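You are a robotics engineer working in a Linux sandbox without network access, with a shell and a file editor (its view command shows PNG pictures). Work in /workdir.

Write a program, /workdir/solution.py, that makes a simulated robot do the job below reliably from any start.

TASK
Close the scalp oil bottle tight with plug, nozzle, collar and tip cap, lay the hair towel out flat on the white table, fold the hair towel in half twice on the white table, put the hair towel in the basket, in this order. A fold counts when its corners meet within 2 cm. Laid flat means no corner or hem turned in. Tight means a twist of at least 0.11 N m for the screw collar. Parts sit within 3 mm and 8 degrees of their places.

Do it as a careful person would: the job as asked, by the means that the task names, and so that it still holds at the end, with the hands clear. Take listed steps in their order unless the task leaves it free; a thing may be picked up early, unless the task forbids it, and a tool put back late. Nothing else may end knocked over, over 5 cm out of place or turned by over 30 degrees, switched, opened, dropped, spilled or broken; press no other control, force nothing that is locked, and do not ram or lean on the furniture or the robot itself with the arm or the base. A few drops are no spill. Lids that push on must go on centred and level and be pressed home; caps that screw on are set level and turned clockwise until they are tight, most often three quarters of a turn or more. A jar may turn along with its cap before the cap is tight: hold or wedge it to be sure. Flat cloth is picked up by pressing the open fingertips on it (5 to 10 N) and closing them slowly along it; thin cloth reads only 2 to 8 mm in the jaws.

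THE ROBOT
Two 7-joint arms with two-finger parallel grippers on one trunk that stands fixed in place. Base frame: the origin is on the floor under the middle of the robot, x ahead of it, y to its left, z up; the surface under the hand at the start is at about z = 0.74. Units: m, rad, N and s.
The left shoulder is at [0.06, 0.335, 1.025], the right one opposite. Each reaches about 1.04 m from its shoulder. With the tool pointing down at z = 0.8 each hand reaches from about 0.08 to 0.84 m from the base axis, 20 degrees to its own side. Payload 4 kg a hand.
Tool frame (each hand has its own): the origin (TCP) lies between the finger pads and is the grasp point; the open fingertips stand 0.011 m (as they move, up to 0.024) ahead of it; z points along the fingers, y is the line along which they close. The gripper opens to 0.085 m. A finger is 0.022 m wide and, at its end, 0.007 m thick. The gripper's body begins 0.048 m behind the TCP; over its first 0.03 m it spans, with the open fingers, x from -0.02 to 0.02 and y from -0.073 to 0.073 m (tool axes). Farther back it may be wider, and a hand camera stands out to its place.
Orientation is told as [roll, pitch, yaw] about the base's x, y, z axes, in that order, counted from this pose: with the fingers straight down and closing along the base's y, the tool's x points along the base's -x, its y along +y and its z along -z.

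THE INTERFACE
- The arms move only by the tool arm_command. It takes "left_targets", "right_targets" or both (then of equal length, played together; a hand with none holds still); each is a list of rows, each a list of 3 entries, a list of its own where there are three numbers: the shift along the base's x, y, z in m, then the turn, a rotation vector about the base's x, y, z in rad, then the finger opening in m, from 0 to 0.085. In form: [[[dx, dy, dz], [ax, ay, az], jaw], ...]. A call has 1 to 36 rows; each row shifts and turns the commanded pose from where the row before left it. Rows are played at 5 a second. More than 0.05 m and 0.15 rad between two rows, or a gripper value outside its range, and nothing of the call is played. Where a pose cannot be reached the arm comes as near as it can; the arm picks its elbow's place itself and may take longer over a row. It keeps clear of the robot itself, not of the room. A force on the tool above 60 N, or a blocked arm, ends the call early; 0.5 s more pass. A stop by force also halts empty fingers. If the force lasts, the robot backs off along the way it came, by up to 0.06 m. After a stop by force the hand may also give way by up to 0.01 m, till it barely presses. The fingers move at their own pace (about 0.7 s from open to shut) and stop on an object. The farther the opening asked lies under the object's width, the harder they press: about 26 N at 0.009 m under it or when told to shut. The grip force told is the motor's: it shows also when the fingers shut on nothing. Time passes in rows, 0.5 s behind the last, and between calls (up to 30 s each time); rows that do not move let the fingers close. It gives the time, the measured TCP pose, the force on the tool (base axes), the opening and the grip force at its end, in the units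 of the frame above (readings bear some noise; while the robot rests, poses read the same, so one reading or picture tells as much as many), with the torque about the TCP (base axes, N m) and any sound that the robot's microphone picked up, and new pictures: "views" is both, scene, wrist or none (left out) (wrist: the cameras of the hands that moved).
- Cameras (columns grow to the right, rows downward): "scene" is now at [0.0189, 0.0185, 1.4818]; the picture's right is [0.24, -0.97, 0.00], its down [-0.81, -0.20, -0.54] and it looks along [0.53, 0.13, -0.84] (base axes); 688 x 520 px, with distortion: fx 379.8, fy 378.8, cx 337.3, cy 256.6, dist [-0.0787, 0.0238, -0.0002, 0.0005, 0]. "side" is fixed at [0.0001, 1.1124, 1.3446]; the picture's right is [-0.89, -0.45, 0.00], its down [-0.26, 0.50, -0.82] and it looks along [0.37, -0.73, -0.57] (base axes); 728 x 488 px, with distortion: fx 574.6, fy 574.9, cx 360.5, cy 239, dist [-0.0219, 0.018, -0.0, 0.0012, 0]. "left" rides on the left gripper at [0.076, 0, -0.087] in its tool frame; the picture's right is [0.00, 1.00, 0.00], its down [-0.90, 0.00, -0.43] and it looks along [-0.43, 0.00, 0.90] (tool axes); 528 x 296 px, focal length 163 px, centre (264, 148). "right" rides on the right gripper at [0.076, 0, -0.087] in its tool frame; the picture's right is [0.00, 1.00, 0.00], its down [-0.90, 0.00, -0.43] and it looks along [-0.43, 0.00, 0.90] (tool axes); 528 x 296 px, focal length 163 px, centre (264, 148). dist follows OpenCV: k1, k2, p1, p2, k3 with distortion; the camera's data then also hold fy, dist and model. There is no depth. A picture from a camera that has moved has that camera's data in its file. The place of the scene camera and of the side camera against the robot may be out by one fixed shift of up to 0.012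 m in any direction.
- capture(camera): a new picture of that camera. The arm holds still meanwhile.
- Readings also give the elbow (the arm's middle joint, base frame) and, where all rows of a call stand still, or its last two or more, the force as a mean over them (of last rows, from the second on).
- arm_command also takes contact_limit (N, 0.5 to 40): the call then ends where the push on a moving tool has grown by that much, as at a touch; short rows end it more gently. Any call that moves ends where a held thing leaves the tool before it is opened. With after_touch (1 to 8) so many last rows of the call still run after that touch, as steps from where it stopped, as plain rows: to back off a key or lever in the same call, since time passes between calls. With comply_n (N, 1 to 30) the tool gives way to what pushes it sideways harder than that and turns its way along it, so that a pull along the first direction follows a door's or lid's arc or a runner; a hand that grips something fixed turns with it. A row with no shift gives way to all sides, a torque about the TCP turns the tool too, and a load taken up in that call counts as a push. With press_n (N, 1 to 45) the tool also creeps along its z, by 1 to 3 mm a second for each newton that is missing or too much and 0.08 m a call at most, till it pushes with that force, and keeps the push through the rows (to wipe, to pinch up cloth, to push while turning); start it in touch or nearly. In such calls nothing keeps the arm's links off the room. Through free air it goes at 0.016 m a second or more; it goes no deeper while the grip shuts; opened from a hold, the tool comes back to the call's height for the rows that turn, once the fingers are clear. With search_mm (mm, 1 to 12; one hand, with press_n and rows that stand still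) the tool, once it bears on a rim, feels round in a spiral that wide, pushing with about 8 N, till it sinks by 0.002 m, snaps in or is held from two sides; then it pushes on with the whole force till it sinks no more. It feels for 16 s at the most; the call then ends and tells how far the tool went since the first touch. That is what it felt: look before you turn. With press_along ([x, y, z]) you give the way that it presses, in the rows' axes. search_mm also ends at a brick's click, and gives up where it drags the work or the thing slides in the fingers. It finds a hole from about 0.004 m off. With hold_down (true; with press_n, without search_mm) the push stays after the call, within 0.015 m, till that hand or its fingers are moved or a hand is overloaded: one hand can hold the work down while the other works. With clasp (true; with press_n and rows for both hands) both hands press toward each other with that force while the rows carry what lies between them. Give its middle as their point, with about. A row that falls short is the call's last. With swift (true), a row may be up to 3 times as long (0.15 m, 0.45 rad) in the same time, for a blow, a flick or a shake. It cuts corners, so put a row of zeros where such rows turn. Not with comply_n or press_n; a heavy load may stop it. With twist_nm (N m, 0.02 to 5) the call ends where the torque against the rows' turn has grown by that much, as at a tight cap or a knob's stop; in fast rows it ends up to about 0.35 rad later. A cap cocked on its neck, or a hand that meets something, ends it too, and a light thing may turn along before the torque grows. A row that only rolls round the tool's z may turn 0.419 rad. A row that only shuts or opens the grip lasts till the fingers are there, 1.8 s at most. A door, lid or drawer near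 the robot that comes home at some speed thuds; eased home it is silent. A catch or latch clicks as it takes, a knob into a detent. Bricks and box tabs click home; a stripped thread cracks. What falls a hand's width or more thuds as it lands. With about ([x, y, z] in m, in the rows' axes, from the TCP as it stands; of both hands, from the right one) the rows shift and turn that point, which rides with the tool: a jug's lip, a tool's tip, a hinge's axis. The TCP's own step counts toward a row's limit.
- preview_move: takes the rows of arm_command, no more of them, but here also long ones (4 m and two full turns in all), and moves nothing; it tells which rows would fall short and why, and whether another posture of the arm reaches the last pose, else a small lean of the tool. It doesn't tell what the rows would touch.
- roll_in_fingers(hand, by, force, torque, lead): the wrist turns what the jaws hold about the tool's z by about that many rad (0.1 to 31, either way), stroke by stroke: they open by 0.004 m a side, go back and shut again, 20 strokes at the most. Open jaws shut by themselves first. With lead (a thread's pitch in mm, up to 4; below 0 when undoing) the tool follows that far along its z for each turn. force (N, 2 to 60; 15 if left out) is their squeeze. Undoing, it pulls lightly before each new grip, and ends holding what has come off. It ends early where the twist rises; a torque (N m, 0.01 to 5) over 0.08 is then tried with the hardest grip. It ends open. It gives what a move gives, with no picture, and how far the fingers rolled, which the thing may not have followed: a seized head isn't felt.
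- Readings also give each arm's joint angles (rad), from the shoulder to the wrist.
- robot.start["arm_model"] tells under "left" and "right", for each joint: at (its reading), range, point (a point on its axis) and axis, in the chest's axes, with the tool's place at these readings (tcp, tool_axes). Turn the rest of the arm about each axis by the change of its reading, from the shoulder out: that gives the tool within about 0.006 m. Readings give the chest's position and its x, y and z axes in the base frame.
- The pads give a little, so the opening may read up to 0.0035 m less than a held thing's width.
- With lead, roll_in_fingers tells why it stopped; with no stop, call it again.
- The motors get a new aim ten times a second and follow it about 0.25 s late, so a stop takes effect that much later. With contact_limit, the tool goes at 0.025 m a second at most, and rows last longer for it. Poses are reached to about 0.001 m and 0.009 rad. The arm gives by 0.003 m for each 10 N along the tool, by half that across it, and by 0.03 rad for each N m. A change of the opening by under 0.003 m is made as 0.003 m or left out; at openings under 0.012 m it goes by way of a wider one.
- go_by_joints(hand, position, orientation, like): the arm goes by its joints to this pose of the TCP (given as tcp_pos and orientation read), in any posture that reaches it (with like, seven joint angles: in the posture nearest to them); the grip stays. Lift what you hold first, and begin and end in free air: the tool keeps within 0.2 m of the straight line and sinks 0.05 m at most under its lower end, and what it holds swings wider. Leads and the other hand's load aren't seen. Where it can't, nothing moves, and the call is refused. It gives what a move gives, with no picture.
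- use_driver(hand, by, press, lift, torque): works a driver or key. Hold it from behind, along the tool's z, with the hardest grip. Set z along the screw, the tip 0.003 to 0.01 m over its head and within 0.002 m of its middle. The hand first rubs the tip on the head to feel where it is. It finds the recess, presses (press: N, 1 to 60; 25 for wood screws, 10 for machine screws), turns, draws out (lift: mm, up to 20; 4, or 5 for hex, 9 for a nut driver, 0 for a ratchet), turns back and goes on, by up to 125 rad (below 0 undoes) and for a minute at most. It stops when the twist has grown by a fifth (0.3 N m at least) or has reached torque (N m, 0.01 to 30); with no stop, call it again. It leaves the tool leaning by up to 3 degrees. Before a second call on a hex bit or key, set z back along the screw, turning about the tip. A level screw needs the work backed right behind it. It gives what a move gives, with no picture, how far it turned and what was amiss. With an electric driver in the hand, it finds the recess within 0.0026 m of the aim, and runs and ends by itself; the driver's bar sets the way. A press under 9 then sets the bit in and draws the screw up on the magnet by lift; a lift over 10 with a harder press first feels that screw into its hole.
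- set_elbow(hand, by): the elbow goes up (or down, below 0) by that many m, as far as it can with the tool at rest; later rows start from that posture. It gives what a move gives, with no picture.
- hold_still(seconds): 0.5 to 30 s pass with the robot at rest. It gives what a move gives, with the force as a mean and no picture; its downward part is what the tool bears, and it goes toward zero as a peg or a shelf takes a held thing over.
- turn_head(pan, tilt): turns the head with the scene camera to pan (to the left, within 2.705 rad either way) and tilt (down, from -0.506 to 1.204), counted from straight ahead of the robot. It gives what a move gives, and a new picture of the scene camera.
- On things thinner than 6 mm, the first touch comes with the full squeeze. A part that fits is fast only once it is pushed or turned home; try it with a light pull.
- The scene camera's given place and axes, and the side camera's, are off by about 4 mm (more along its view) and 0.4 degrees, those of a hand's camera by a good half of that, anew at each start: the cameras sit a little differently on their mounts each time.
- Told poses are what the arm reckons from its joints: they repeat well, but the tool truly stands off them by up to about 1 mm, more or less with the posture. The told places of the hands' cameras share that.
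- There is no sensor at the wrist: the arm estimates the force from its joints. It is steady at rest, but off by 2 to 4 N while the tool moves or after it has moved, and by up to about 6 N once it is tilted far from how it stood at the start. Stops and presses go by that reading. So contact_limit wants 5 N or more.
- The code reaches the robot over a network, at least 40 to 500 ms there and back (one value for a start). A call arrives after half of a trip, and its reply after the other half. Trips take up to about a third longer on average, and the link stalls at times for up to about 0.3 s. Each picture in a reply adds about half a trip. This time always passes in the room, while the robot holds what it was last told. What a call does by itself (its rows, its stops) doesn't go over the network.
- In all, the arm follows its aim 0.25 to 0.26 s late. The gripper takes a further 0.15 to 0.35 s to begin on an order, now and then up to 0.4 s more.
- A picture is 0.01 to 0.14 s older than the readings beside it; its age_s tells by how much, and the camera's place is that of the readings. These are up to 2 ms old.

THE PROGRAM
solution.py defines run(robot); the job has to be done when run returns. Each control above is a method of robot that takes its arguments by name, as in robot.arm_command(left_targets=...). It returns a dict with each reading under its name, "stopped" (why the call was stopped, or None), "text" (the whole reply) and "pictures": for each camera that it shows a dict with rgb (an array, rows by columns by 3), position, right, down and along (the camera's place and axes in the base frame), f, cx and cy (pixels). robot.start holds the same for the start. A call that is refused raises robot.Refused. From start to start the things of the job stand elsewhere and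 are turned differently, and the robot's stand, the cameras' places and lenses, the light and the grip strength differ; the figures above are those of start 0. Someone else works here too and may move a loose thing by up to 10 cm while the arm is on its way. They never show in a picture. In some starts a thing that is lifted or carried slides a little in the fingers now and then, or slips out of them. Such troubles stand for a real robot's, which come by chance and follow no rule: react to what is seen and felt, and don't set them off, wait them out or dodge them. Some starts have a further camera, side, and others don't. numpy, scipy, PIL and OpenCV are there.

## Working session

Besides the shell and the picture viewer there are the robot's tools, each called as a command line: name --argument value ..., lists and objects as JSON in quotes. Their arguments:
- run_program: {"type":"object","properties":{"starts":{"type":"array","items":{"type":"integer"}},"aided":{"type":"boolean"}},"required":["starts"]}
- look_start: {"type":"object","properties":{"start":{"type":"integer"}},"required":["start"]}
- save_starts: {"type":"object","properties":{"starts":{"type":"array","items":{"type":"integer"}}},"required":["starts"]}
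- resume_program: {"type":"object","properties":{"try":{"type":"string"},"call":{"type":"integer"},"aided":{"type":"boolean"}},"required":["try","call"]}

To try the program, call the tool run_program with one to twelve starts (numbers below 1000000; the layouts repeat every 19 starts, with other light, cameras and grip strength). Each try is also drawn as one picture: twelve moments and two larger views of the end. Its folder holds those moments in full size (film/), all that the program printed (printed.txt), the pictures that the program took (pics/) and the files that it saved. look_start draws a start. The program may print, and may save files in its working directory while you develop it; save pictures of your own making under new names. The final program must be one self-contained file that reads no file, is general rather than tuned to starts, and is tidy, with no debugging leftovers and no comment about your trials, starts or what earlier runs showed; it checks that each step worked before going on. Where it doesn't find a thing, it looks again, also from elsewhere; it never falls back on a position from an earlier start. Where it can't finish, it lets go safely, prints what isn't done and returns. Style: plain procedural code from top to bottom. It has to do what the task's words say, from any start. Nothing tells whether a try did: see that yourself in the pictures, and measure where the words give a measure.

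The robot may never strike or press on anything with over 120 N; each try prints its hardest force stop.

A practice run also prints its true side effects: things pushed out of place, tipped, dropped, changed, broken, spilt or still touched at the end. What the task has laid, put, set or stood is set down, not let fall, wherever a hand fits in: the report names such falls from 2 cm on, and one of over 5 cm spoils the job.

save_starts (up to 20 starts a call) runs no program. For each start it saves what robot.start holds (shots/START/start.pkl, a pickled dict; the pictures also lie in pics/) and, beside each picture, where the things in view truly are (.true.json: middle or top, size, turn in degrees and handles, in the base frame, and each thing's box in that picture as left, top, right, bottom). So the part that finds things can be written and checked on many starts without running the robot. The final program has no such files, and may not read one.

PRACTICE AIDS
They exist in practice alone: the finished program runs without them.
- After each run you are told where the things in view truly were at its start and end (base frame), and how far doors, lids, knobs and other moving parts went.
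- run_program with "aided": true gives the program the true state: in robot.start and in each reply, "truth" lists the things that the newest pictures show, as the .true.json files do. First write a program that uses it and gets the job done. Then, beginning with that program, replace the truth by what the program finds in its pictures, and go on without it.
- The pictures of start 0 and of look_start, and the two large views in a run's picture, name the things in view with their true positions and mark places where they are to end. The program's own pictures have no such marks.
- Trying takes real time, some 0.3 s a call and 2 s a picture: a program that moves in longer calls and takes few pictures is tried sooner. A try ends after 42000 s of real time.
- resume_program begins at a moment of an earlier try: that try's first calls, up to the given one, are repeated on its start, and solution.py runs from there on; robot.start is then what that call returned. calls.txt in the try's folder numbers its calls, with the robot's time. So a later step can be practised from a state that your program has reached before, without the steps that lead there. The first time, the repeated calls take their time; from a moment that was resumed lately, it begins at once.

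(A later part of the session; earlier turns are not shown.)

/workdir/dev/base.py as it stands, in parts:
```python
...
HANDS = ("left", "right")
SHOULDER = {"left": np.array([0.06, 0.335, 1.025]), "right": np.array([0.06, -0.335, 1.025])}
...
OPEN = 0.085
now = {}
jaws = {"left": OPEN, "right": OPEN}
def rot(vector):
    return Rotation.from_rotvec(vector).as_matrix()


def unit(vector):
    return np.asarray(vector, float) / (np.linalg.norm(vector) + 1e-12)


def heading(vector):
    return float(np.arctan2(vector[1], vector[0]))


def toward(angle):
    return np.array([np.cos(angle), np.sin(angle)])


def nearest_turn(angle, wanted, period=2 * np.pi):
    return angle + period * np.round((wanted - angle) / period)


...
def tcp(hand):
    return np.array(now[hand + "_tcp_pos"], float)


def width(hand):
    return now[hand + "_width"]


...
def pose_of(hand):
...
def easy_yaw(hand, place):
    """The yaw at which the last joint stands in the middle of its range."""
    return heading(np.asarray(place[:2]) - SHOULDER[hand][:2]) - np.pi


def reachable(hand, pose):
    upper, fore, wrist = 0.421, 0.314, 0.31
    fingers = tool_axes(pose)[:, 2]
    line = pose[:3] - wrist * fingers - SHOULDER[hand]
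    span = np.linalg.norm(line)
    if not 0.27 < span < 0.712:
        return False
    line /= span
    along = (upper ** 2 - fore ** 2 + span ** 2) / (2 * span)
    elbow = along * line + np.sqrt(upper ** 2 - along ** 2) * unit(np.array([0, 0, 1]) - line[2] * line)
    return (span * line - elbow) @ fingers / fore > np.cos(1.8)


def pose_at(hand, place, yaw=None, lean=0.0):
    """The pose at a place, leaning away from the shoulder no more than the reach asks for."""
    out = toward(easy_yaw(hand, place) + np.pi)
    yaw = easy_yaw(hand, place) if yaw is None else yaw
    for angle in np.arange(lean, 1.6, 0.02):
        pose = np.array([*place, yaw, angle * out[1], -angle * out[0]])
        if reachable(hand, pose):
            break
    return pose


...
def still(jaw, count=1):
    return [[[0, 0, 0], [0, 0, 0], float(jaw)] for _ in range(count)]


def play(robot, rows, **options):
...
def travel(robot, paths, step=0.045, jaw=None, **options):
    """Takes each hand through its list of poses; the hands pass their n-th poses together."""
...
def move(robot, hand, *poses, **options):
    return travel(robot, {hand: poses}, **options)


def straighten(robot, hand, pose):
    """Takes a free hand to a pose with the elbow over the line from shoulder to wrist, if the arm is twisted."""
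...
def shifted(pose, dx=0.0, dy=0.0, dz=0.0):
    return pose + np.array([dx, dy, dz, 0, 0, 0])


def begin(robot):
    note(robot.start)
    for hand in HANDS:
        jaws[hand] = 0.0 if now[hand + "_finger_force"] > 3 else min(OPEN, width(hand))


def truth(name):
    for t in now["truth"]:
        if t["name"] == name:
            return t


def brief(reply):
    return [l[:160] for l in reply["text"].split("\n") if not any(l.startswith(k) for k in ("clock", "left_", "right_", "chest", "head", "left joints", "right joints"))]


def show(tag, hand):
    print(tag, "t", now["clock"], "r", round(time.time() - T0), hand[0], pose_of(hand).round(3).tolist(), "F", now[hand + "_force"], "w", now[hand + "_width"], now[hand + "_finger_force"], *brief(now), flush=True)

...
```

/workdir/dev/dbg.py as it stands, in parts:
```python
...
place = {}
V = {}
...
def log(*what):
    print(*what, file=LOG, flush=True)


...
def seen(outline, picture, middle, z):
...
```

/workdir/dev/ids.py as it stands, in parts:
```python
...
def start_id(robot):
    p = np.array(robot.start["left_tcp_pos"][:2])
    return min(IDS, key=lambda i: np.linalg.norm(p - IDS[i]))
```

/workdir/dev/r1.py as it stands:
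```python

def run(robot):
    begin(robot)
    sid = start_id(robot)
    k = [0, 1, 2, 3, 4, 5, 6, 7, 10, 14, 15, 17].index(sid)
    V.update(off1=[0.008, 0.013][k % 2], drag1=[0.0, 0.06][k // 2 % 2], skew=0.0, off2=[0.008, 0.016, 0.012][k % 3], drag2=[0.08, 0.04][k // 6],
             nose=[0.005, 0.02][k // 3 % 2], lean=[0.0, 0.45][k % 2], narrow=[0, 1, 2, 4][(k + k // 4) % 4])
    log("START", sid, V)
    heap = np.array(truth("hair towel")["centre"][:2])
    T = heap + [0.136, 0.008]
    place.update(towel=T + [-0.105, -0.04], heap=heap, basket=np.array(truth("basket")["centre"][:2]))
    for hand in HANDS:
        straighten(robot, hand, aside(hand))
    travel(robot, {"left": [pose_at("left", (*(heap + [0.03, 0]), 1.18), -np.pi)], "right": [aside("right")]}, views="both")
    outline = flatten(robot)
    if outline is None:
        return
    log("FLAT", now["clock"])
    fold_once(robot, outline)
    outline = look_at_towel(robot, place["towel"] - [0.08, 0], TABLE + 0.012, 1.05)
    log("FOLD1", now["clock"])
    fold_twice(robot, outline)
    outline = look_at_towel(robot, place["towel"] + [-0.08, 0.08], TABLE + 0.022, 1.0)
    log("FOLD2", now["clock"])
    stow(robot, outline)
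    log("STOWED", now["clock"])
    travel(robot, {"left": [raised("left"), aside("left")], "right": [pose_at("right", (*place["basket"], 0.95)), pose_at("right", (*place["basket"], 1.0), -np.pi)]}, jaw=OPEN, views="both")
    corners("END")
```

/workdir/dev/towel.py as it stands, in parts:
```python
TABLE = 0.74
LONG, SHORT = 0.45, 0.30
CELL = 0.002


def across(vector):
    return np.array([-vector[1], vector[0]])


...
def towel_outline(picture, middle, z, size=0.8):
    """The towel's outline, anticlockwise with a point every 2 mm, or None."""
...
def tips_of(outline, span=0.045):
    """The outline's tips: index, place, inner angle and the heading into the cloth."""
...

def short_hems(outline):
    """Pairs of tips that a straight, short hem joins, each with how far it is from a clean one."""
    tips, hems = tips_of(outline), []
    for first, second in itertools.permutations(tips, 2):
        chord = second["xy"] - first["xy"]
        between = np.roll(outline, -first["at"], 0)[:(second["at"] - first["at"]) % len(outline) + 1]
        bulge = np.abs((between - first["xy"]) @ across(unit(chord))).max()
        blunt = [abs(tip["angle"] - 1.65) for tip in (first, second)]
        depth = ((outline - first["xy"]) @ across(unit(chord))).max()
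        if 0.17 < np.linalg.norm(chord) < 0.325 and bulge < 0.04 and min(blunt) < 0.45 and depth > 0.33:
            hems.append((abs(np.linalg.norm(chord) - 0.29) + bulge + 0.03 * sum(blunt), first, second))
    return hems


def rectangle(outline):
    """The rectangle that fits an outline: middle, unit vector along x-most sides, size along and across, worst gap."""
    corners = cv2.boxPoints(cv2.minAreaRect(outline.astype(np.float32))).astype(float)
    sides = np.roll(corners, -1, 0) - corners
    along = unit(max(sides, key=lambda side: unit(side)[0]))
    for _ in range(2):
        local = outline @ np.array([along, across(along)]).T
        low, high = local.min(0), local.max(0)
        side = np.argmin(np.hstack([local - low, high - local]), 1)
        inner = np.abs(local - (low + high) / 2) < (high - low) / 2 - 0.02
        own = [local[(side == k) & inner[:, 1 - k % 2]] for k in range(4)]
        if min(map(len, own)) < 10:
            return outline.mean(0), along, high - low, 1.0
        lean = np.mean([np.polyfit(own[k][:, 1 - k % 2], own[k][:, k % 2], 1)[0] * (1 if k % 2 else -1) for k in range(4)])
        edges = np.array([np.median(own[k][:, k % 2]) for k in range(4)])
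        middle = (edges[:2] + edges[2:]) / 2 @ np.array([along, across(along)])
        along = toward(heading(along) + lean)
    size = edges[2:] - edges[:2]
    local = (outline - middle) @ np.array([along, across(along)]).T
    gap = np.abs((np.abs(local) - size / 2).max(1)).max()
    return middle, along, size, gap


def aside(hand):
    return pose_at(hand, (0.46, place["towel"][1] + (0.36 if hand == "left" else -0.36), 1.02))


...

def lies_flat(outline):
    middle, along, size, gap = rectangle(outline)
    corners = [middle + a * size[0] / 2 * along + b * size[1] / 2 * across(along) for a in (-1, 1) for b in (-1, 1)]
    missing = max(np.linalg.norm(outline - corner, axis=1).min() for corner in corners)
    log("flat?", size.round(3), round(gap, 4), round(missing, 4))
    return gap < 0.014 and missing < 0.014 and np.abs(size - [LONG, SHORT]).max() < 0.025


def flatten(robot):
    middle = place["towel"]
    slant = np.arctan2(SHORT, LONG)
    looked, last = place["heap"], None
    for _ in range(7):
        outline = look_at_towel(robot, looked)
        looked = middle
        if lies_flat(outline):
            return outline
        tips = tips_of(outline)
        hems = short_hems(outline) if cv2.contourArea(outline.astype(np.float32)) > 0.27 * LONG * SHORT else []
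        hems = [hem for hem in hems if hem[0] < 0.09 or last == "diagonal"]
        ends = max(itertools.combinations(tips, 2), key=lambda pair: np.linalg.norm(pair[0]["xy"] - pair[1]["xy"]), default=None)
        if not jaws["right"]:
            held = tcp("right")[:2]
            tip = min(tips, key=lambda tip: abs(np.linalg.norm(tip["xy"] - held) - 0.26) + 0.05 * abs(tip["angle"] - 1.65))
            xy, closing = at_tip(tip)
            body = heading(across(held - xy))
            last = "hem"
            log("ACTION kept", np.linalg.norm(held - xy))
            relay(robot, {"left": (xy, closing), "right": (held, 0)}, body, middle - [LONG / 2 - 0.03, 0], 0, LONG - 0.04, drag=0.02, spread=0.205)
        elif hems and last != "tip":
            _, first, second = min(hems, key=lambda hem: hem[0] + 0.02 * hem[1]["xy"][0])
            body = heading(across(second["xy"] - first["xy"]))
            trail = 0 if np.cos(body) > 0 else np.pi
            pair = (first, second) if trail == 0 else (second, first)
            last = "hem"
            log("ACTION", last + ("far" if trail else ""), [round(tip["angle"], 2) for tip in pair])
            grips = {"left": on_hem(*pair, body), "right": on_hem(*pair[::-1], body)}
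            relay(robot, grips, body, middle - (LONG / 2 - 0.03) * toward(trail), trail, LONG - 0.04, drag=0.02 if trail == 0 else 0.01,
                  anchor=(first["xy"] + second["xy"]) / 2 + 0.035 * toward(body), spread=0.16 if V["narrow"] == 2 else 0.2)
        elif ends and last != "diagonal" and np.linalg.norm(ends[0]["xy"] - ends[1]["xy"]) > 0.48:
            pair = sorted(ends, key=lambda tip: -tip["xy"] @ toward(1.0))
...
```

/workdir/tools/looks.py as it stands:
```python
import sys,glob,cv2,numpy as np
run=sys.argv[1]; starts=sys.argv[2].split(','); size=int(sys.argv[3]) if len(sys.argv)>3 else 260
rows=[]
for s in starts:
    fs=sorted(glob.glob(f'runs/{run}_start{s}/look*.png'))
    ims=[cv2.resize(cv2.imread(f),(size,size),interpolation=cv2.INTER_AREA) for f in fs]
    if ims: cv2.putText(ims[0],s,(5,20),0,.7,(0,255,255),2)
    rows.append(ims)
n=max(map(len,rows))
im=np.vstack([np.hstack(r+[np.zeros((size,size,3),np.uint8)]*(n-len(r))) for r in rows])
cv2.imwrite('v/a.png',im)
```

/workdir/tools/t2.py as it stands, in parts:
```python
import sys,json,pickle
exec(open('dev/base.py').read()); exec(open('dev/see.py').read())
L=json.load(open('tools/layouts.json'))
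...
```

View /workdir/start0/pics/000_side.png

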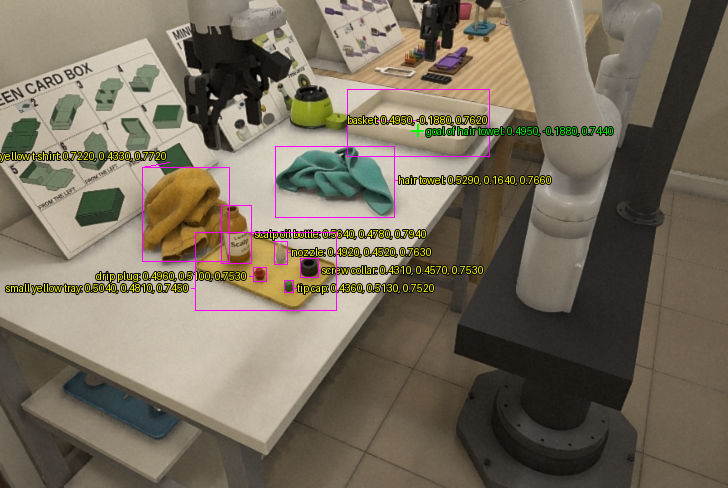

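View /workdir/start0/pics/000_scene.png

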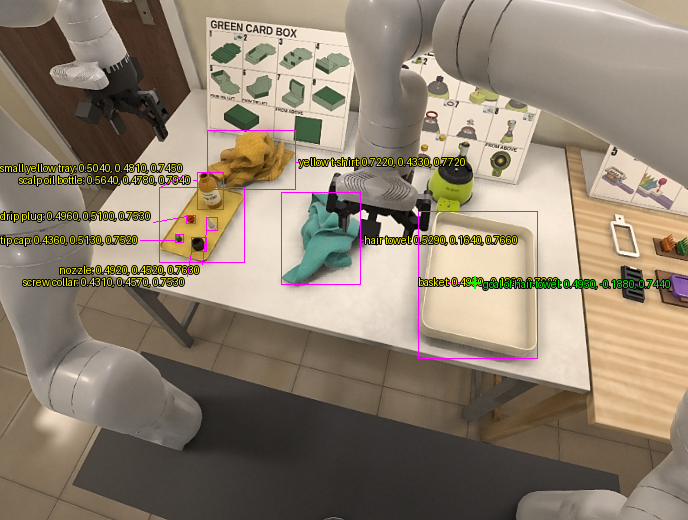

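```bash
cd /workdir && python3 tools/looks.py 027 0,1,2,3,4,5 200 && cp v/a.png v/b.png && python3 tools/looks.py 027 6,7,10,14,15,17 200 && grep -h "ACTION\|START" runs/027_start*/log.txt | tr '\n' ' ' | sed 's/START/\nSTART/g' | sed "s/{.*}//" 
```

```text
START 0  ACTION tip ACTION diagonal ACTION hem [np.float64(1.74), np.float64(0.5)] ACTION hem [np.float64(1.43), np.float64(0.73)] ACTION hem [np.float64(1.43), np.float64(1.61)] ACTION hemfar [np.float64(1.7), np.float64(1.71)] 
START 1  ACTION tip ACTION diagonal ACTION hem [np.float64(1.61), np.float64(0.84)] ACTION hem [np.float64(1.35), np.float64(0.81)] ACTION hem [np.float64(1.41), np.float64(0.81)] ACTION hemfar [np.float64(1.67), np.float64(1.68)] ACTION hem [np.float64(1.61), np.float64(1.73)] 
START 10  ACTION tip ACTION diagonal ACTION tip ACTION diagonal ACTION hem [np.float64(1.74), np.float64(0.79)] ACTION tip ACTION diagonal 
START 14  ACTION tip ACTION diagonal ACTION kept 0.1944310393906378 ACTION tip ACTION tip ACTION diagonal ACTION kept 0.06431873248047715 
START 15  ACTION tip ACTION diagonal ACTION tip ACTION diagonal ACTION hem [np.float64(1.72), np.float64(0.84)] ACTION hem [np.float64(1.48), np.float64(0.86)] ACTION tip 
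START 17  ACTION tip ACTION diagonal ACTION hem [np.float64(1.7), np.float64(1.0)] ACTION diagonal ACTION tip ACTION diagonal ACTION hem [np.float64(1.67), np.float64(1.03)] 
START 2  ACTION tip ACTION diagonal ACTION hem [np.float64(1.75), np.float64(0.81)] ACTION tip ACTION diagonal ACTION hem [np.float64(1.65), np.float64(0.77)] ACTION tip 
START 3  ACTION tip ACTION diagonal ACTION kept 0.20090435812149576 ACTION hem [np.float64(1.54), np.float64(0.75)] ACTION hemfar [np.float64(1.68), np.float64(1.65)] ACTION tip ACTION diagonal 
START 4  ACTION tip ACTION diagonal ACTION hem [np.float64(1.69), np.float64(0.8)] ACTION hem [np.float64(1.54), np.float64(1.44)] ACTION hem [np.float64(1.65), np.float64(1.22)] ACTION hem [np.float64(1.62), np.float64(1.65)] ACTION hem [np.float64(1.66), np.float64(1.32)] 
START 5  ACTION tip ACTION diagonal ACTION tip ACTION diagonal ACTION tip ACTION diagonal ACTION hem [np.float64(1.71), np.float64(0.81)] 
START 6  ACTION tip ACTION diagonal ACTION kept 0.1205500249049367 ACTION tip ACTION diagonal ACTION kept 0.20962488774254587 ACTION hem [np.float64(1.4), np.float64(0.73)] 
START 7  ACTION tip ACTION diagonal ACTION hem [np.float64(1.69), np.float64(0.73)] ACTION hem [np.float64(1.45), np.float64(0.75)] ACTION hem [np.float64(1.44), np.float64(1.58)] ACTION hem [np.float64(1.38), np.float64(1.44)] ACTION hem [np.float64(1.38), np.float64(1.46)] 
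```

View /workdir/v/b.png

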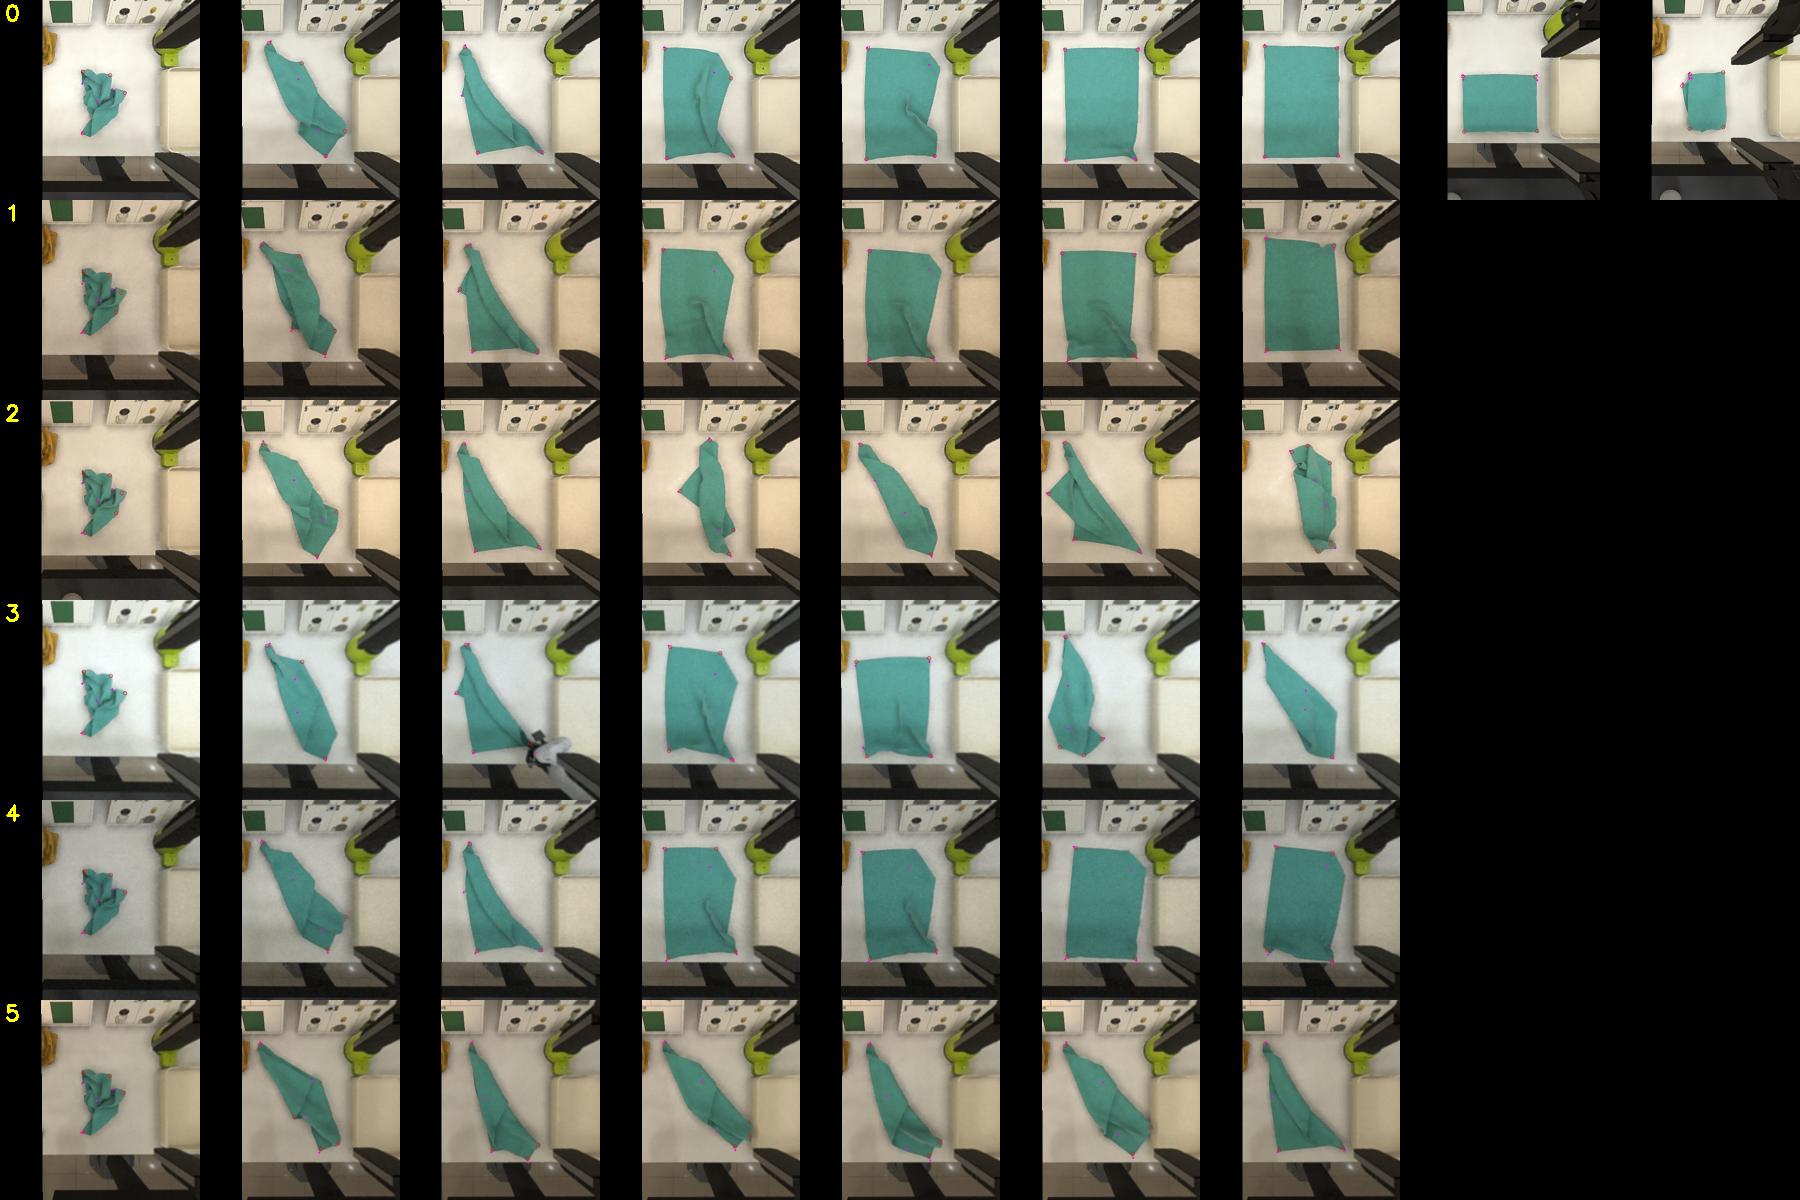

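View /workdir/v/a.png

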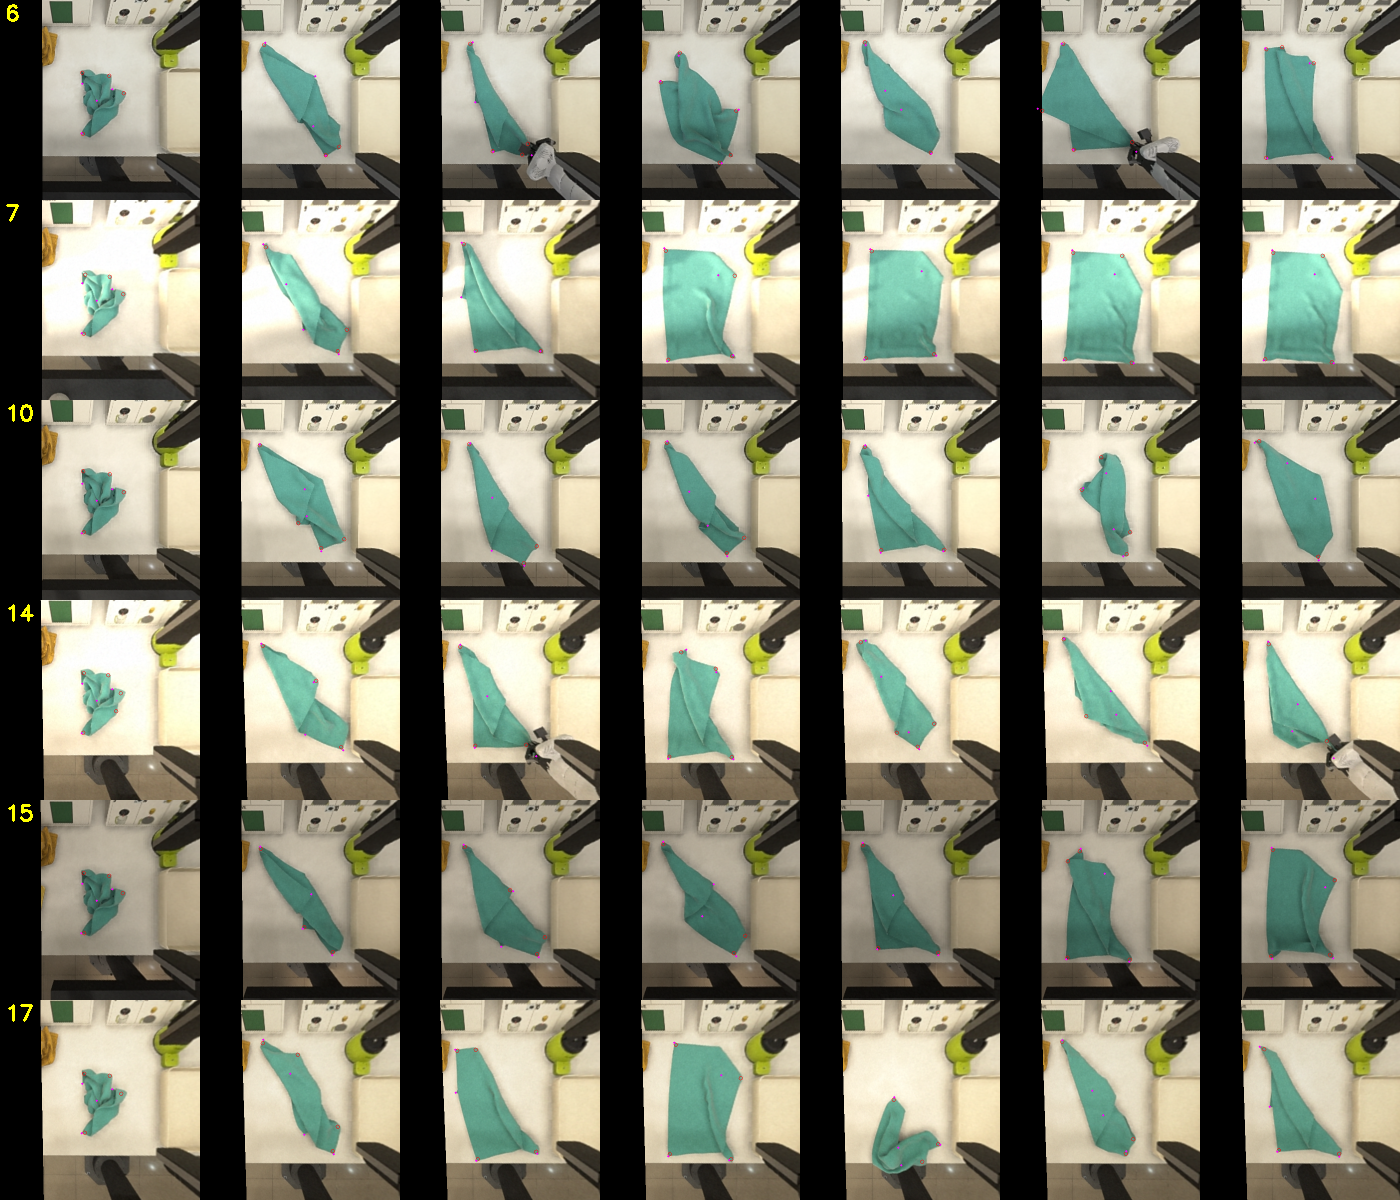

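```bash
cd /workdir && cp dev/towel.py dev/towel_old.py && python3 - <<'E'
import re
s=open('dev/base.py').read()
s=s.replace('''    if not 0.27 < span < 0.712:
        return False''','''    if not 0.28 < span < 0.712:
        return False''')
s=s.replace('''    return (span * line - elbow) @ fingers / fore > np.cos(1.8)''','''    return (span * line - elbow) @ fingers / fore > np.cos(1.8) and elbow[:2] @ unit(line[:2]) > 0.045''')
s=s.replace('''def pose_at(hand, place, yaw=None, lean=0.0):
    """The pose at a place, leaning away from the shoulder no more than the reach asks for."""
    out = toward(easy_yaw(hand, place) + np.pi)
    yaw = easy_yaw(hand, place) if yaw is None else yaw
    for angle in np.arange(lean, 1.6, 0.02):
        pose = np.array([*place, yaw, angle * out[1], -angle * out[0]])
        if reachable(hand, pose):
            break
    return pose
''','''def pose_at(hand, place, yaw=None):
    """The pose at a place, leaning from or to the shoulder no more than the reach asks for."""
    out = toward(easy_yaw(hand, place) + np.pi)
    yaw = easy_yaw(hand, place) if yaw is None else yaw
    way = 1 if np.linalg.norm(np.asarray(place[:2]) - SHOULDER[hand][:2]) > 0.45 else -1
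    for angle in way * np.arange(0, 1.3, 0.02):
        pose = np.array([*place, yaw, angle * out[1], -angle * out[0]])
        if reachable(hand, pose):
            break
    return pose
''')
open('dev/base.py','w').write(s)
t=open('dev/towel.py').read()
head=t[:t.index('def short_hems')]
rect=t[t.index('def rectangle'):t.index('def aside')]
new=head+'''def short_hems(outline, least_depth):
    """Pairs of tips that a straight, short hem joins, the cleanest first, each with how far it is from a clean one."""
    hems = []
    for first, second in itertools.permutations(tips_of(outline), 2):
        chord = second["xy"] - first["xy"]
        between = np.roll(outline, -first["at"], 0)[:(second["at"] - first["at"]) % len(outline) + 1]
        bulge = np.abs((between - first["xy"]) @ across(unit(chord))).max()
        blunt = [abs(tip["angle"] - 1.65) for tip in (first, second)]
        depth = ((outline - first["xy"]) @ across(unit(chord))).max()
        if 0.17 < np.linalg.norm(chord) < 0.325 and bulge < 0.04 and min(blunt) < 0.45 and depth > least_depth:
            hems.append((abs(np.linalg.norm(chord) - 0.29) + bulge + 0.03 * sum(blunt), first, second))
    return sorted(hems, key=lambda hem: hem[0])


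'''+rect+'''def lies_flat(outline):
    middle, along, size, gap = rectangle(outline)
    corners = [middle + a * size[0] / 2 * along + b * size[1] / 2 * across(along) for a in (-1, 1) for b in (-1, 1)]
    missing = max(np.linalg.norm(outline - corner, axis=1).min() for corner in corners)
    log("flat?", size.round(3), round(gap, 4), round(missing, 4))
    return gap < 0.014 and missing < 0.014 and np.abs(size - [LONG, SHORT]).max() < 0.025


def aside(hand):
    return pose_at(hand, (0.46, place["towel"][1] + (0.36 if hand == "left" else -0.36), 1.02))


def raised(hand):
    here = pose_of(hand)
    return pose_at(hand, (*here[:2], max(here[2], 0.93)), here[3])


def look_at_towel(robot, middle, z=TABLE + 0.006, height=1.12):
    above = pose_at("left", (*(middle + [0, 0.02]), height), -np.pi / 2)
    paths = {"left": [raised("left"), above], "right": [raised("right"), aside("right")]}
    reply = travel(robot, paths, jaw=OPEN, views="wrist")
    outline = towel_outline(reply["pictures"]["left"], middle, z)
    seen(outline, reply["pictures"]["left"], middle, z)
    for hand, path in paths.items():
        straighten(robot, hand, path[-1])
    return outline


def spun(vector, angle):
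    return rot([0, 0, angle])[:2, :2] @ vector


def grip_yaws(grips, ends, turn):
    """For each hand the yaw that closes the fingers as wanted, suits its wrist and keeps its camera off the other hand."""
    def cost(yaws):
        strain, spots = 0, []
        for (hand, (xy, _)), yaw in zip(grips.items(), yaws):
            strain += max(abs(yaw - easy_yaw(hand, xy)), abs(yaw + turn - easy_yaw(hand, ends[hand]))) ** 3
            spots.append(np.array([xy, xy - 0.076 * toward(yaw)]))
        gap = np.linalg.norm(spots[0][:, None] - spots[-1], axis=2).min() if len(spots) > 1 else 1
        return strain + 1000 * max(0, 0.13 - gap)

    choices = [[nearest_turn(closing - np.pi / 2, -np.pi, np.pi) + k * np.pi for k in (-1, 0, 1)] for _, closing in grips.values()]
    return dict(zip(grips, min(itertools.product(*choices), key=cost)))


def pinch(robot, poses, jaw, press):
    """Presses the open fingertips on the cloth and closes them along it."""
    travel(robot, {hand: [shifted(pose, dz=0.16), shifted(pose, dz=0.06)] for hand, pose in poses.items()}, jaw=jaw)
    travel(robot, {hand: [pose] for hand, pose in poses.items()}, step=0.02)
    gaps = [jaw] * 6 + list(np.linspace(jaw, 0.028, 5)[1:]) + [0]
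    for _ in range(4):
        if not play(robot, {hand: [still(gap)[0] for gap in gaps] for hand in poses}, press_n=press)["stopped"]:
            break
        log("pinch stopped", now["stopped"])
        gaps = [gap for gap in gaps if gap < max(map(width, poses))]
    for hand in poses:
        show("pinched", hand)


def holds(hand):
    return not jaws[hand] and width(hand) > 0.0015


def carry(robot, hold, stations, **options):
    """Takes the hands that hold the towel through stations of their middle: place, height over the table and turn."""
    paths = {hand: [pose_at(hand, (*(xy + spun(arm, turn)), TABLE + z), yaw + turn) for xy, z, turn in stations]
             for hand, (arm, yaw) in hold.items()}
    reply = travel(robot, paths, **options)
    log("carry", *brief(reply), [(pose_of(hand).round(3).tolist(), width(hand), np.round(now[hand + '_joint angles'], 1).tolist()) for hand in hold])
    return not reply["stopped"] and all(map(holds, hold))


def let_go(robot, hands, jaw=0.058):
    play(robot, {hand: still(jaw) for hand in hands})
    travel(robot, {hand: [shifted(pose_of(hand), dz=0.1)] for hand in hands}, step=0.03)


def take_up(robot, grips, body, trail, start, leg, rise=0.5, layers=1):
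    """Pinches the towel and lifts it until it hangs over start, leg long; gives each hand's offset and yaw, or None.

    grips gives each hand's place and closing heading. The cloth that lies toward the heading body is turned to trail."""
    middle = np.mean([xy for xy, _ in grips.values()], 0)
    turn = nearest_turn(trail - body, 0)
    yaws = grip_yaws(grips, {hand: start + spun(xy - middle, turn) for hand, (xy, _) in grips.items()}, turn)
    hold = {hand: (spun(xy - middle, turn), yaws[hand] + turn) for hand, (xy, _) in grips.items()}
    jaw, press, height, least = (0.058, 8, 0.031, 0.0015) if layers == 1 else (0.066, 11, 0.037, 0.007)
    pinch(robot, {hand: pose_at(hand, (*xy, TABLE + height), yaws[hand]) for hand, (xy, _) in grips.items()}, jaw, press)
    if min(map(width, grips)) < least or not carry(robot, hold, [(middle, 0.08, -turn)], step=0.03):
        log("MISSED")
        let_go(robot, grips)
        return None
    over, top = middle + rise * leg * toward(body), leg + 0.04
    if carry(robot, hold, [(over, top, -turn), ((over + start) / 2, top, -turn / 2), (start, top, 0)], step=0.03):
        play(robot, {hand: still(0, 4) for hand in grips}, views="scene")
        corners("hang")
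        return hold
    return recover(robot)


def recover(robot):
    """Lays the towel back on the table after a hand has lost it."""
    log("RECOVER")
    hand = next(filter(holds, HANDS), None)
    free = [other for other in HANDS if other != hand]
    play(robot, {other: still(OPEN) for other in free})
    travel(robot, {other: [raised(other), aside(other)] for other in free})
    if hand:
        way = toward(SLANT if hand == "left" else -SLANT)
        hold = {hand: (np.zeros(2), pose_of(hand)[3])}
        carry(robot, hold, [(tcp(hand)[:2], 0.4, 0), (place["towel"] - 0.2 * way, 0.54, 0)], step=0.03)
        carry(robot, hold, [(place["towel"] + 0.225 * way, 0.035, 0)], step=0.02)
        let_go(robot, [hand])


def pull_taut(robot, hold, most):
    """Moves the two hands apart until the cloth between them is taut, and eases off."""
    out = {hand: unit(arm) for hand, (arm, _) in hold.items()}
    travel(robot, {hand: [shifted(pose_of(hand), *(most / 2 * out[hand]))] for hand in hold}, step=0.003, contact_limit=6)
    apart = np.linalg.norm(tcp("left") - tcp("right"))
    log("taut", round(2 * np.linalg.norm(hold["left"][0]), 3), round(apart, 3), now["left_force"], now["right_force"], *brief(now))
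    return {hand: ((apart / 2 - 0.006) * out[hand], yaw) for hand, (_, yaw) in hold.items()}


def touch_down(leg, drag):
    """The way that sets a hanging cloth's tail down: each station's distance from where the tail is to end, and its height."""
    return [(-drag - 0.02, leg + 0.025), (0.015 - drag, leg - 0.012), (0.04, leg - 0.03)]


def full_lay(leg, drag, low=0.035):
    return touch_down(leg, drag) + [(leg - 0.075, low + 0.055), (leg - 0.025, low + 0.01), (leg, low)]


def follow(robot, hold, tail, trail, way, **options):
    return carry(robot, hold, [(tail - gone * toward(trail), z, 0) for gone, z in way], step=0.015, **options)


def relay(robot, grips, body, tail, trail, way, rise=0.5, stretch=0.0, layers=1):
    """Takes the towel up and trails it out along a way, so that its tail lies at tail, toward the heading trail."""
    hold = take_up(robot, grips, body, trail, tail - way[0][0] * toward(trail), way[0][1] - 0.025, rise, layers)
    if hold is None:
        return False
    if not follow(robot, pull_taut(robot, hold, stretch) if stretch else hold, tail, trail, way):
        recover(robot)
        return False
    let_go(robot, grips)
    return True


def at_tip(tip, depth=0.042):
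    return tip["xy"] + depth * toward(tip["into"]), tip["into"] + np.pi / 2


def on_hem(tip, other, body, depth):
    if tip["angle"] < 1.3:
        return at_tip(tip)
    return tip["xy"] + depth * toward(body) + 0.027 * unit(other["xy"] - tip["xy"]), body


def flatten(robot):
    middle = place["towel"]
    looked, last, misses = place["heap"], None, 0
    for _ in range(V["actions"]):
        outline = look_at_towel(robot, looked)
        looked = middle
        if lies_flat(outline):
            return outline
        tips = tips_of(outline)
        spread = cv2.contourArea(outline.astype(np.float32)) > 0.27 * LONG * SHORT
        hems = short_hems(outline, 0.2 if last == "drag" else 0.33) if spread else []
        hems = [hem for hem in hems if hem[0] < (0.14 if last == "diagonal" else 0.09)]
        ends = max(itertools.combinations(tips, 2), key=lambda pair: np.linalg.norm(pair[0]["xy"] - pair[1]["xy"]), default=None)
        if hems and last != "tip":
            flaw, first, second = hems[0]
            body = heading(across(second["xy"] - first["xy"]))
            trail = 0 if np.cos(body) > 0 else np.pi
            pair = (first, second) if trail == 0 else (second, first)
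            depth = 0.0375 + 0.006 * (misses % 3)
            grips = {"left": on_hem(*pair, body, depth), "right": on_hem(*pair[::-1], body, depth)}
            step = "hem" if flaw < 0.035 or trail else "drag"
            log("ACTION", step + ("far" if trail else ""), round(flaw, 3), [round(float(tip["angle"]), 2) for tip in pair])
            if step == "hem":
                tail, way = middle + (LONG / 2 - 0.01) * toward(trail), full_lay(LONG - 0.045, 0.015)
            else:
                tail, way = middle + [0.19, 0], touch_down(0.405, 0)[:2] + [(0.14, 0.26), (0.28, 0.26), (0.39, 0.04)]
            done = relay(robot, grips, body, tail, trail, way, stretch=0.0 if flaw < 0.035 else 0.05)
        elif ends and last != "diagonal" and np.linalg.norm(ends[0]["xy"] - ends[1]["xy"]) > 0.48:
            pair = sorted(ends, key=lambda tip: -tip["xy"] @ toward(1.0))
            body = heading(across(pair[0]["xy"] - pair[1]["xy"]))
            step, trail = "diagonal", SLANT + np.pi / 2
            log("ACTION", step)
            done = relay(robot, dict(zip(HANDS, map(at_tip, pair))), body, middle + 0.25 * toward(trail), trail, full_lay(0.25, 0), rise=0, stretch=0.07)
        else:
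            tips.sort(key=lambda tip: -np.linalg.norm(tip["xy"] - outline.mean(0)))
            tip = min(tips, key=lambda tip: tip["xy"] @ toward(SLANT)) if last == "tip" else tips[misses % len(tips)]
            step = "tip"
            log("ACTION", step)
            done = relay(robot, {"left": at_tip(tip)}, tip["into"], middle - 0.275 * toward(SLANT), SLANT + np.pi, full_lay(0.5, 0), rise=0.2)
        last, misses = (step, 0) if done else (last, misses + 1)
    return None


def tail_seen(robot, hold, trail):
    c = corners("tail")
    c = c[np.argsort(c[:, 2])][:2, :2]
    return c


def double_over(robot, grips, body, tail, leg, half, short, shift, layers):
    """Takes the towel up by an edge, lays half of it down and brings that edge back over the opposite one."""
    trail = nearest_turn(body + np.pi, 0)
    trail = nearest_turn(0, trail, np.pi / 2)
    ahead = toward(trail)
    hold = take_up(robot, grips, body, trail + np.pi, tail + 0.05 * ahead, leg, 0.5, layers)
    if hold is None:
        return False
    rest = leg - half
    way = touch_down(leg, 0.03) + [(half + 0.012, rest), (half - 0.35 * rest, 0.97 * rest)]
    if not follow(robot, hold, tail, trail, way, views="both"):
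        recover(robot)
        return False
    c = tail_seen(robot, hold, trail)
    if layers == 1:
        end = c.mean(0)
        turn = nearest_turn(heading(c[0] - c[1]) - trail - np.pi / 2, 0, np.pi)
    else:
        end = tail + ahead * ((c @ ahead).max() - tail @ ahead)
        turn = 0
    ahead = toward(trail + turn)
    end = end - short * ahead + shift * across(ahead)
    low = 0.035 + 0.01 * (2 * layers - 1)
    log("AIM", end.round(4), round(turn, 3))
    if not carry(robot, hold, [(end - 0.22 * rest * ahead, low + 0.55 * (rest - low), turn), (end - 0.06 * rest * ahead, low + 0.2 * (rest - low), turn), (end, low, turn)], step=0.012, views="both"):
        recover(robot)
        return False
    corners("placed")
    let_go(robot, grips)
    return True


def fold_once(robot, outline):
    middle, along, size, _ = rectangle(outline)
    line = middle + (size[0] / 2 - 0.035) * along
    grips = {hand: (line + sign * (size[1] / 2 - 0.025) * across(along), heading(along)) for hand, sign in zip(HANDS, (1, -1))}
    return double_over(robot, grips, heading(-along), place["towel"] + [0.035, -0.03], LONG - 0.045, LONG / 2, V["short1"], -V["shift"], 1)


def two_grips(middle, along, size, offset):
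    far = middle + offset * across(along) + (size[0] / 2 - 0.025) * along
    return {"left": (far, heading(across(along))), "right": (far - 0.17 * along, heading(across(along)))}


def fold_twice(robot, outline):
    middle, along, size, _ = rectangle(outline)
    tail = place["towel"] + [-0.075, 0.115]
    if V["fold2"] == "lay":
        grips = two_grips(middle, along, size, size[1] / 2 - 0.042 - V["shift"] / 2)
        return double_over(robot, grips, heading(-across(along)), tail, SHORT - 0.04, SHORT / 2 + 0.005, V["short2"], 0, 2)
    return relay(robot, two_grips(middle, along, size, V["off2"]), heading(across(along)), tail, np.pi / 2, full_lay(SHORT / 2, 0.05, 0.045), rise=0, layers=2)


def stow(robot, outline):
    middle, along, size, _ = rectangle(outline)
    inward = across(along)
    nose = middle - size[1] / 2 * inward

    def clamp(xy, z, way, lean=0.78):
        return np.array([*xy, z, heading(way) - 1.5 * np.pi, lean * way[1], -lean * way[0]])

    move(robot, "right", clamp(nose - 0.06 * inward, 0.93, inward), clamp(nose - 0.03 * inward, 0.83, inward), jaw=0.07)
    move(robot, "right", clamp(nose - 0.005 * inward, 0.786, inward), clamp(nose + V["nose"] * inward, 0.786, inward), step=0.012)
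    play(robot, {"right": still(0.05) + still(0.03) + still(0)}, views="scene")
    show("clamped", "right")
    corners("clamped")
    basket, way = place["basket"], toward(np.pi / 2)
    high = V["high"]
    stations = [(nose + V["nose"] * inward, 0.8, inward), (basket + 0.17 * way, high, way), (basket + 0.07 * way, high, way)]
    move(robot, "right", *[clamp(*station) for station in stations], step=0.015, views="scene")
    corners("over rim")
    stations = [(basket - 0.03 * way, 0.83, way), (basket - 0.06 * way, 0.8, way)]
    move(robot, "right", *[clamp(*station) for station in stations], step=0.012, views="scene")
    show("in basket", "right")
    corners("in basket")
    play(robot, {"right": still(0.045)})
    move(robot, "right", clamp(basket - 0.09 * way, 0.835, way), clamp(basket - 0.1 * way, 0.93, way), step=0.015)
    show("left basket", "right")
'''
new=new.replace("CELL = 0.002\n","SLANT = np.arctan2(SHORT, LONG)\nCELL = 0.002\n")
open('dev/towel.py','w').write(new)
d=open('dev/dbg.py').read()
d=d.replace("short_hems(outline)","short_hems(outline, 0.2)")
open('dev/dbg.py','w').write(d)
open('dev/r1.py','w').write('''

def run(robot):
    begin(robot)
    sid = start_id(robot)
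    k = [0, 1, 2, 3, 4, 5, 6, 7, 10, 14, 15, 17].index(sid)
    V.update(actions=7, short1=[0.05, 0.06][k % 2], shift=[0.0, 0.015, 0.009][k % 3], fold2=["lay", "lay", "crease"][(k + k // 3) % 3], short2=[0.075, 0.06][k // 6], off2=0.012,
             nose=0.022, high=[0.84, 0.88][k // 2 % 2])
    log("START", sid, V)
    heap = np.array(truth("hair towel")["centre"][:2])
    T = heap + [0.136, 0.008]
    place.update(towel=T + [-0.095, -0.04], heap=heap, basket=np.array(truth("basket")["centre"][:2]))
    for hand in HANDS:
        straighten(robot, hand, aside(hand))
    outline = flatten(robot)
    if outline is None:
        return
    log("FLAT", now["clock"])
    if not fold_once(robot, outline):
        return
    outline = look_at_towel(robot, place["towel"] - [0.08, 0.03], TABLE + 0.012, 1.05)
    log("FOLD1", now["clock"])
    if not fold_twice(robot, outline):
        return
    outline = look_at_towel(robot, place["towel"] + [-0.08, 0.04], TABLE + 0.022, 1.0)
    log("FOLD2", now["clock"])
    move(robot, "left", aside("left"))
    stow(robot, outline)
    log("STOWED", now["clock"])
    move(robot, "right", pose_at("right", (*place["basket"], 1.0), -np.pi), jaw=OPEN, views="both")
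    corners("END")
''')
E
cat dev/base.py dev/ids.py dev/see.py dev/dbg.py dev/towel.py dev/r1.py > solution.py && python3 -m pyflakes solution.py 2>/dev/null; python3 -c "import ast;ast.parse(open('solution.py').read())"; ls tools; cat tools/t4.py | head -40; grep -n "hair towel" -A25 shots/0/pics/000_scene.true.json | tr -d ' \n' | cut -c1-900
```

```text
layouts.json
looks.py
mont.py
ortho.py
pic.py
summ.py
t1.py
t2.py
t3.py
t4.py
import sys,os,glob
os.chdir('/tmp')
exec(open('/workdir/solution.py').read())
sys.path.insert(0,'/workdir/tools'); from ortho import load
import json
L=json.load(open('/workdir/tools/layouts.json'))
for s in (0,2,3,4,5,6,7,10,14,15,17):
    fs=sorted(glob.glob(f'/workdir/runs/026_start{s}/pics/*_left.png'))[2:]
    out=[]
    for i in (0,1,2):
        p=load(fs[i]); m=np.array(p['position'][:2])-[0,.076]
        o=towel_outline(p,m,.746); tips=tips_of(o)
        tip=max(tips,key=lambda t:np.linalg.norm(t['xy']-o.mean(0)))
        if i==0: out.append(((tip['xy']-m).round(3).tolist(),round(float(tip['into']),2)))
        else: out.append((round(cv2.contourArea(o.astype(np.float32))/.135,2),[(round(float(h[0]),3),round(float(h[1]['angle']),1),round(float(h[2]['angle']),1)) for h in short_hems(o)]))
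    print(s,*out)
1:{"time_s":0.0,"things":[{"name":"scalpoilbottle","centre":[0.564,0.478,0.794],"size":[0.042,0.042,0.1],"yaw":-93.0,"tilt":0,"foot_top_z":[0.744,0.844],"box":[197,172,223,209]},{"name":"nozzle","centre":[0.492,0.452,0.763],"size":[0.022,0.022,0.038],"yaw":-93.0,"tilt":0,"foot_top_z":[0.744,0.782],"box":[206,217,217,230]},{"name":"dripplug","centre":[0.496,0.51,0.753],"size":[0.02,0.02,0.019],"yaw":-93.0,"tilt":0,"foot_top_z":[0.744,0.763],"box":[186,215,195,223]},{"name":"screwcollar","centre":[0.431,0.457,0.753],"size":[0.03,0.03,0.019],"yaw":-93.0,"tilt":0,"foot_top_z":[0.744,0.763],"box":[191,237,206,251]},{"name":"tipcap","centre":[0.436,0.513,0.752],"size":[0.014,0.014,0.016],"yaw":-93.0,"tilt":0,"foot_top_z":[0.744,0.76],"box":[175,234,183,242]},{"name":"hairtowel","centre":[0.529,0.164,0.766],"corners":[[0.398,0.239,0.743],[0.475,0.095,0.743],[0.558,0.068,0.764],[0.643,0.24,0.759
```

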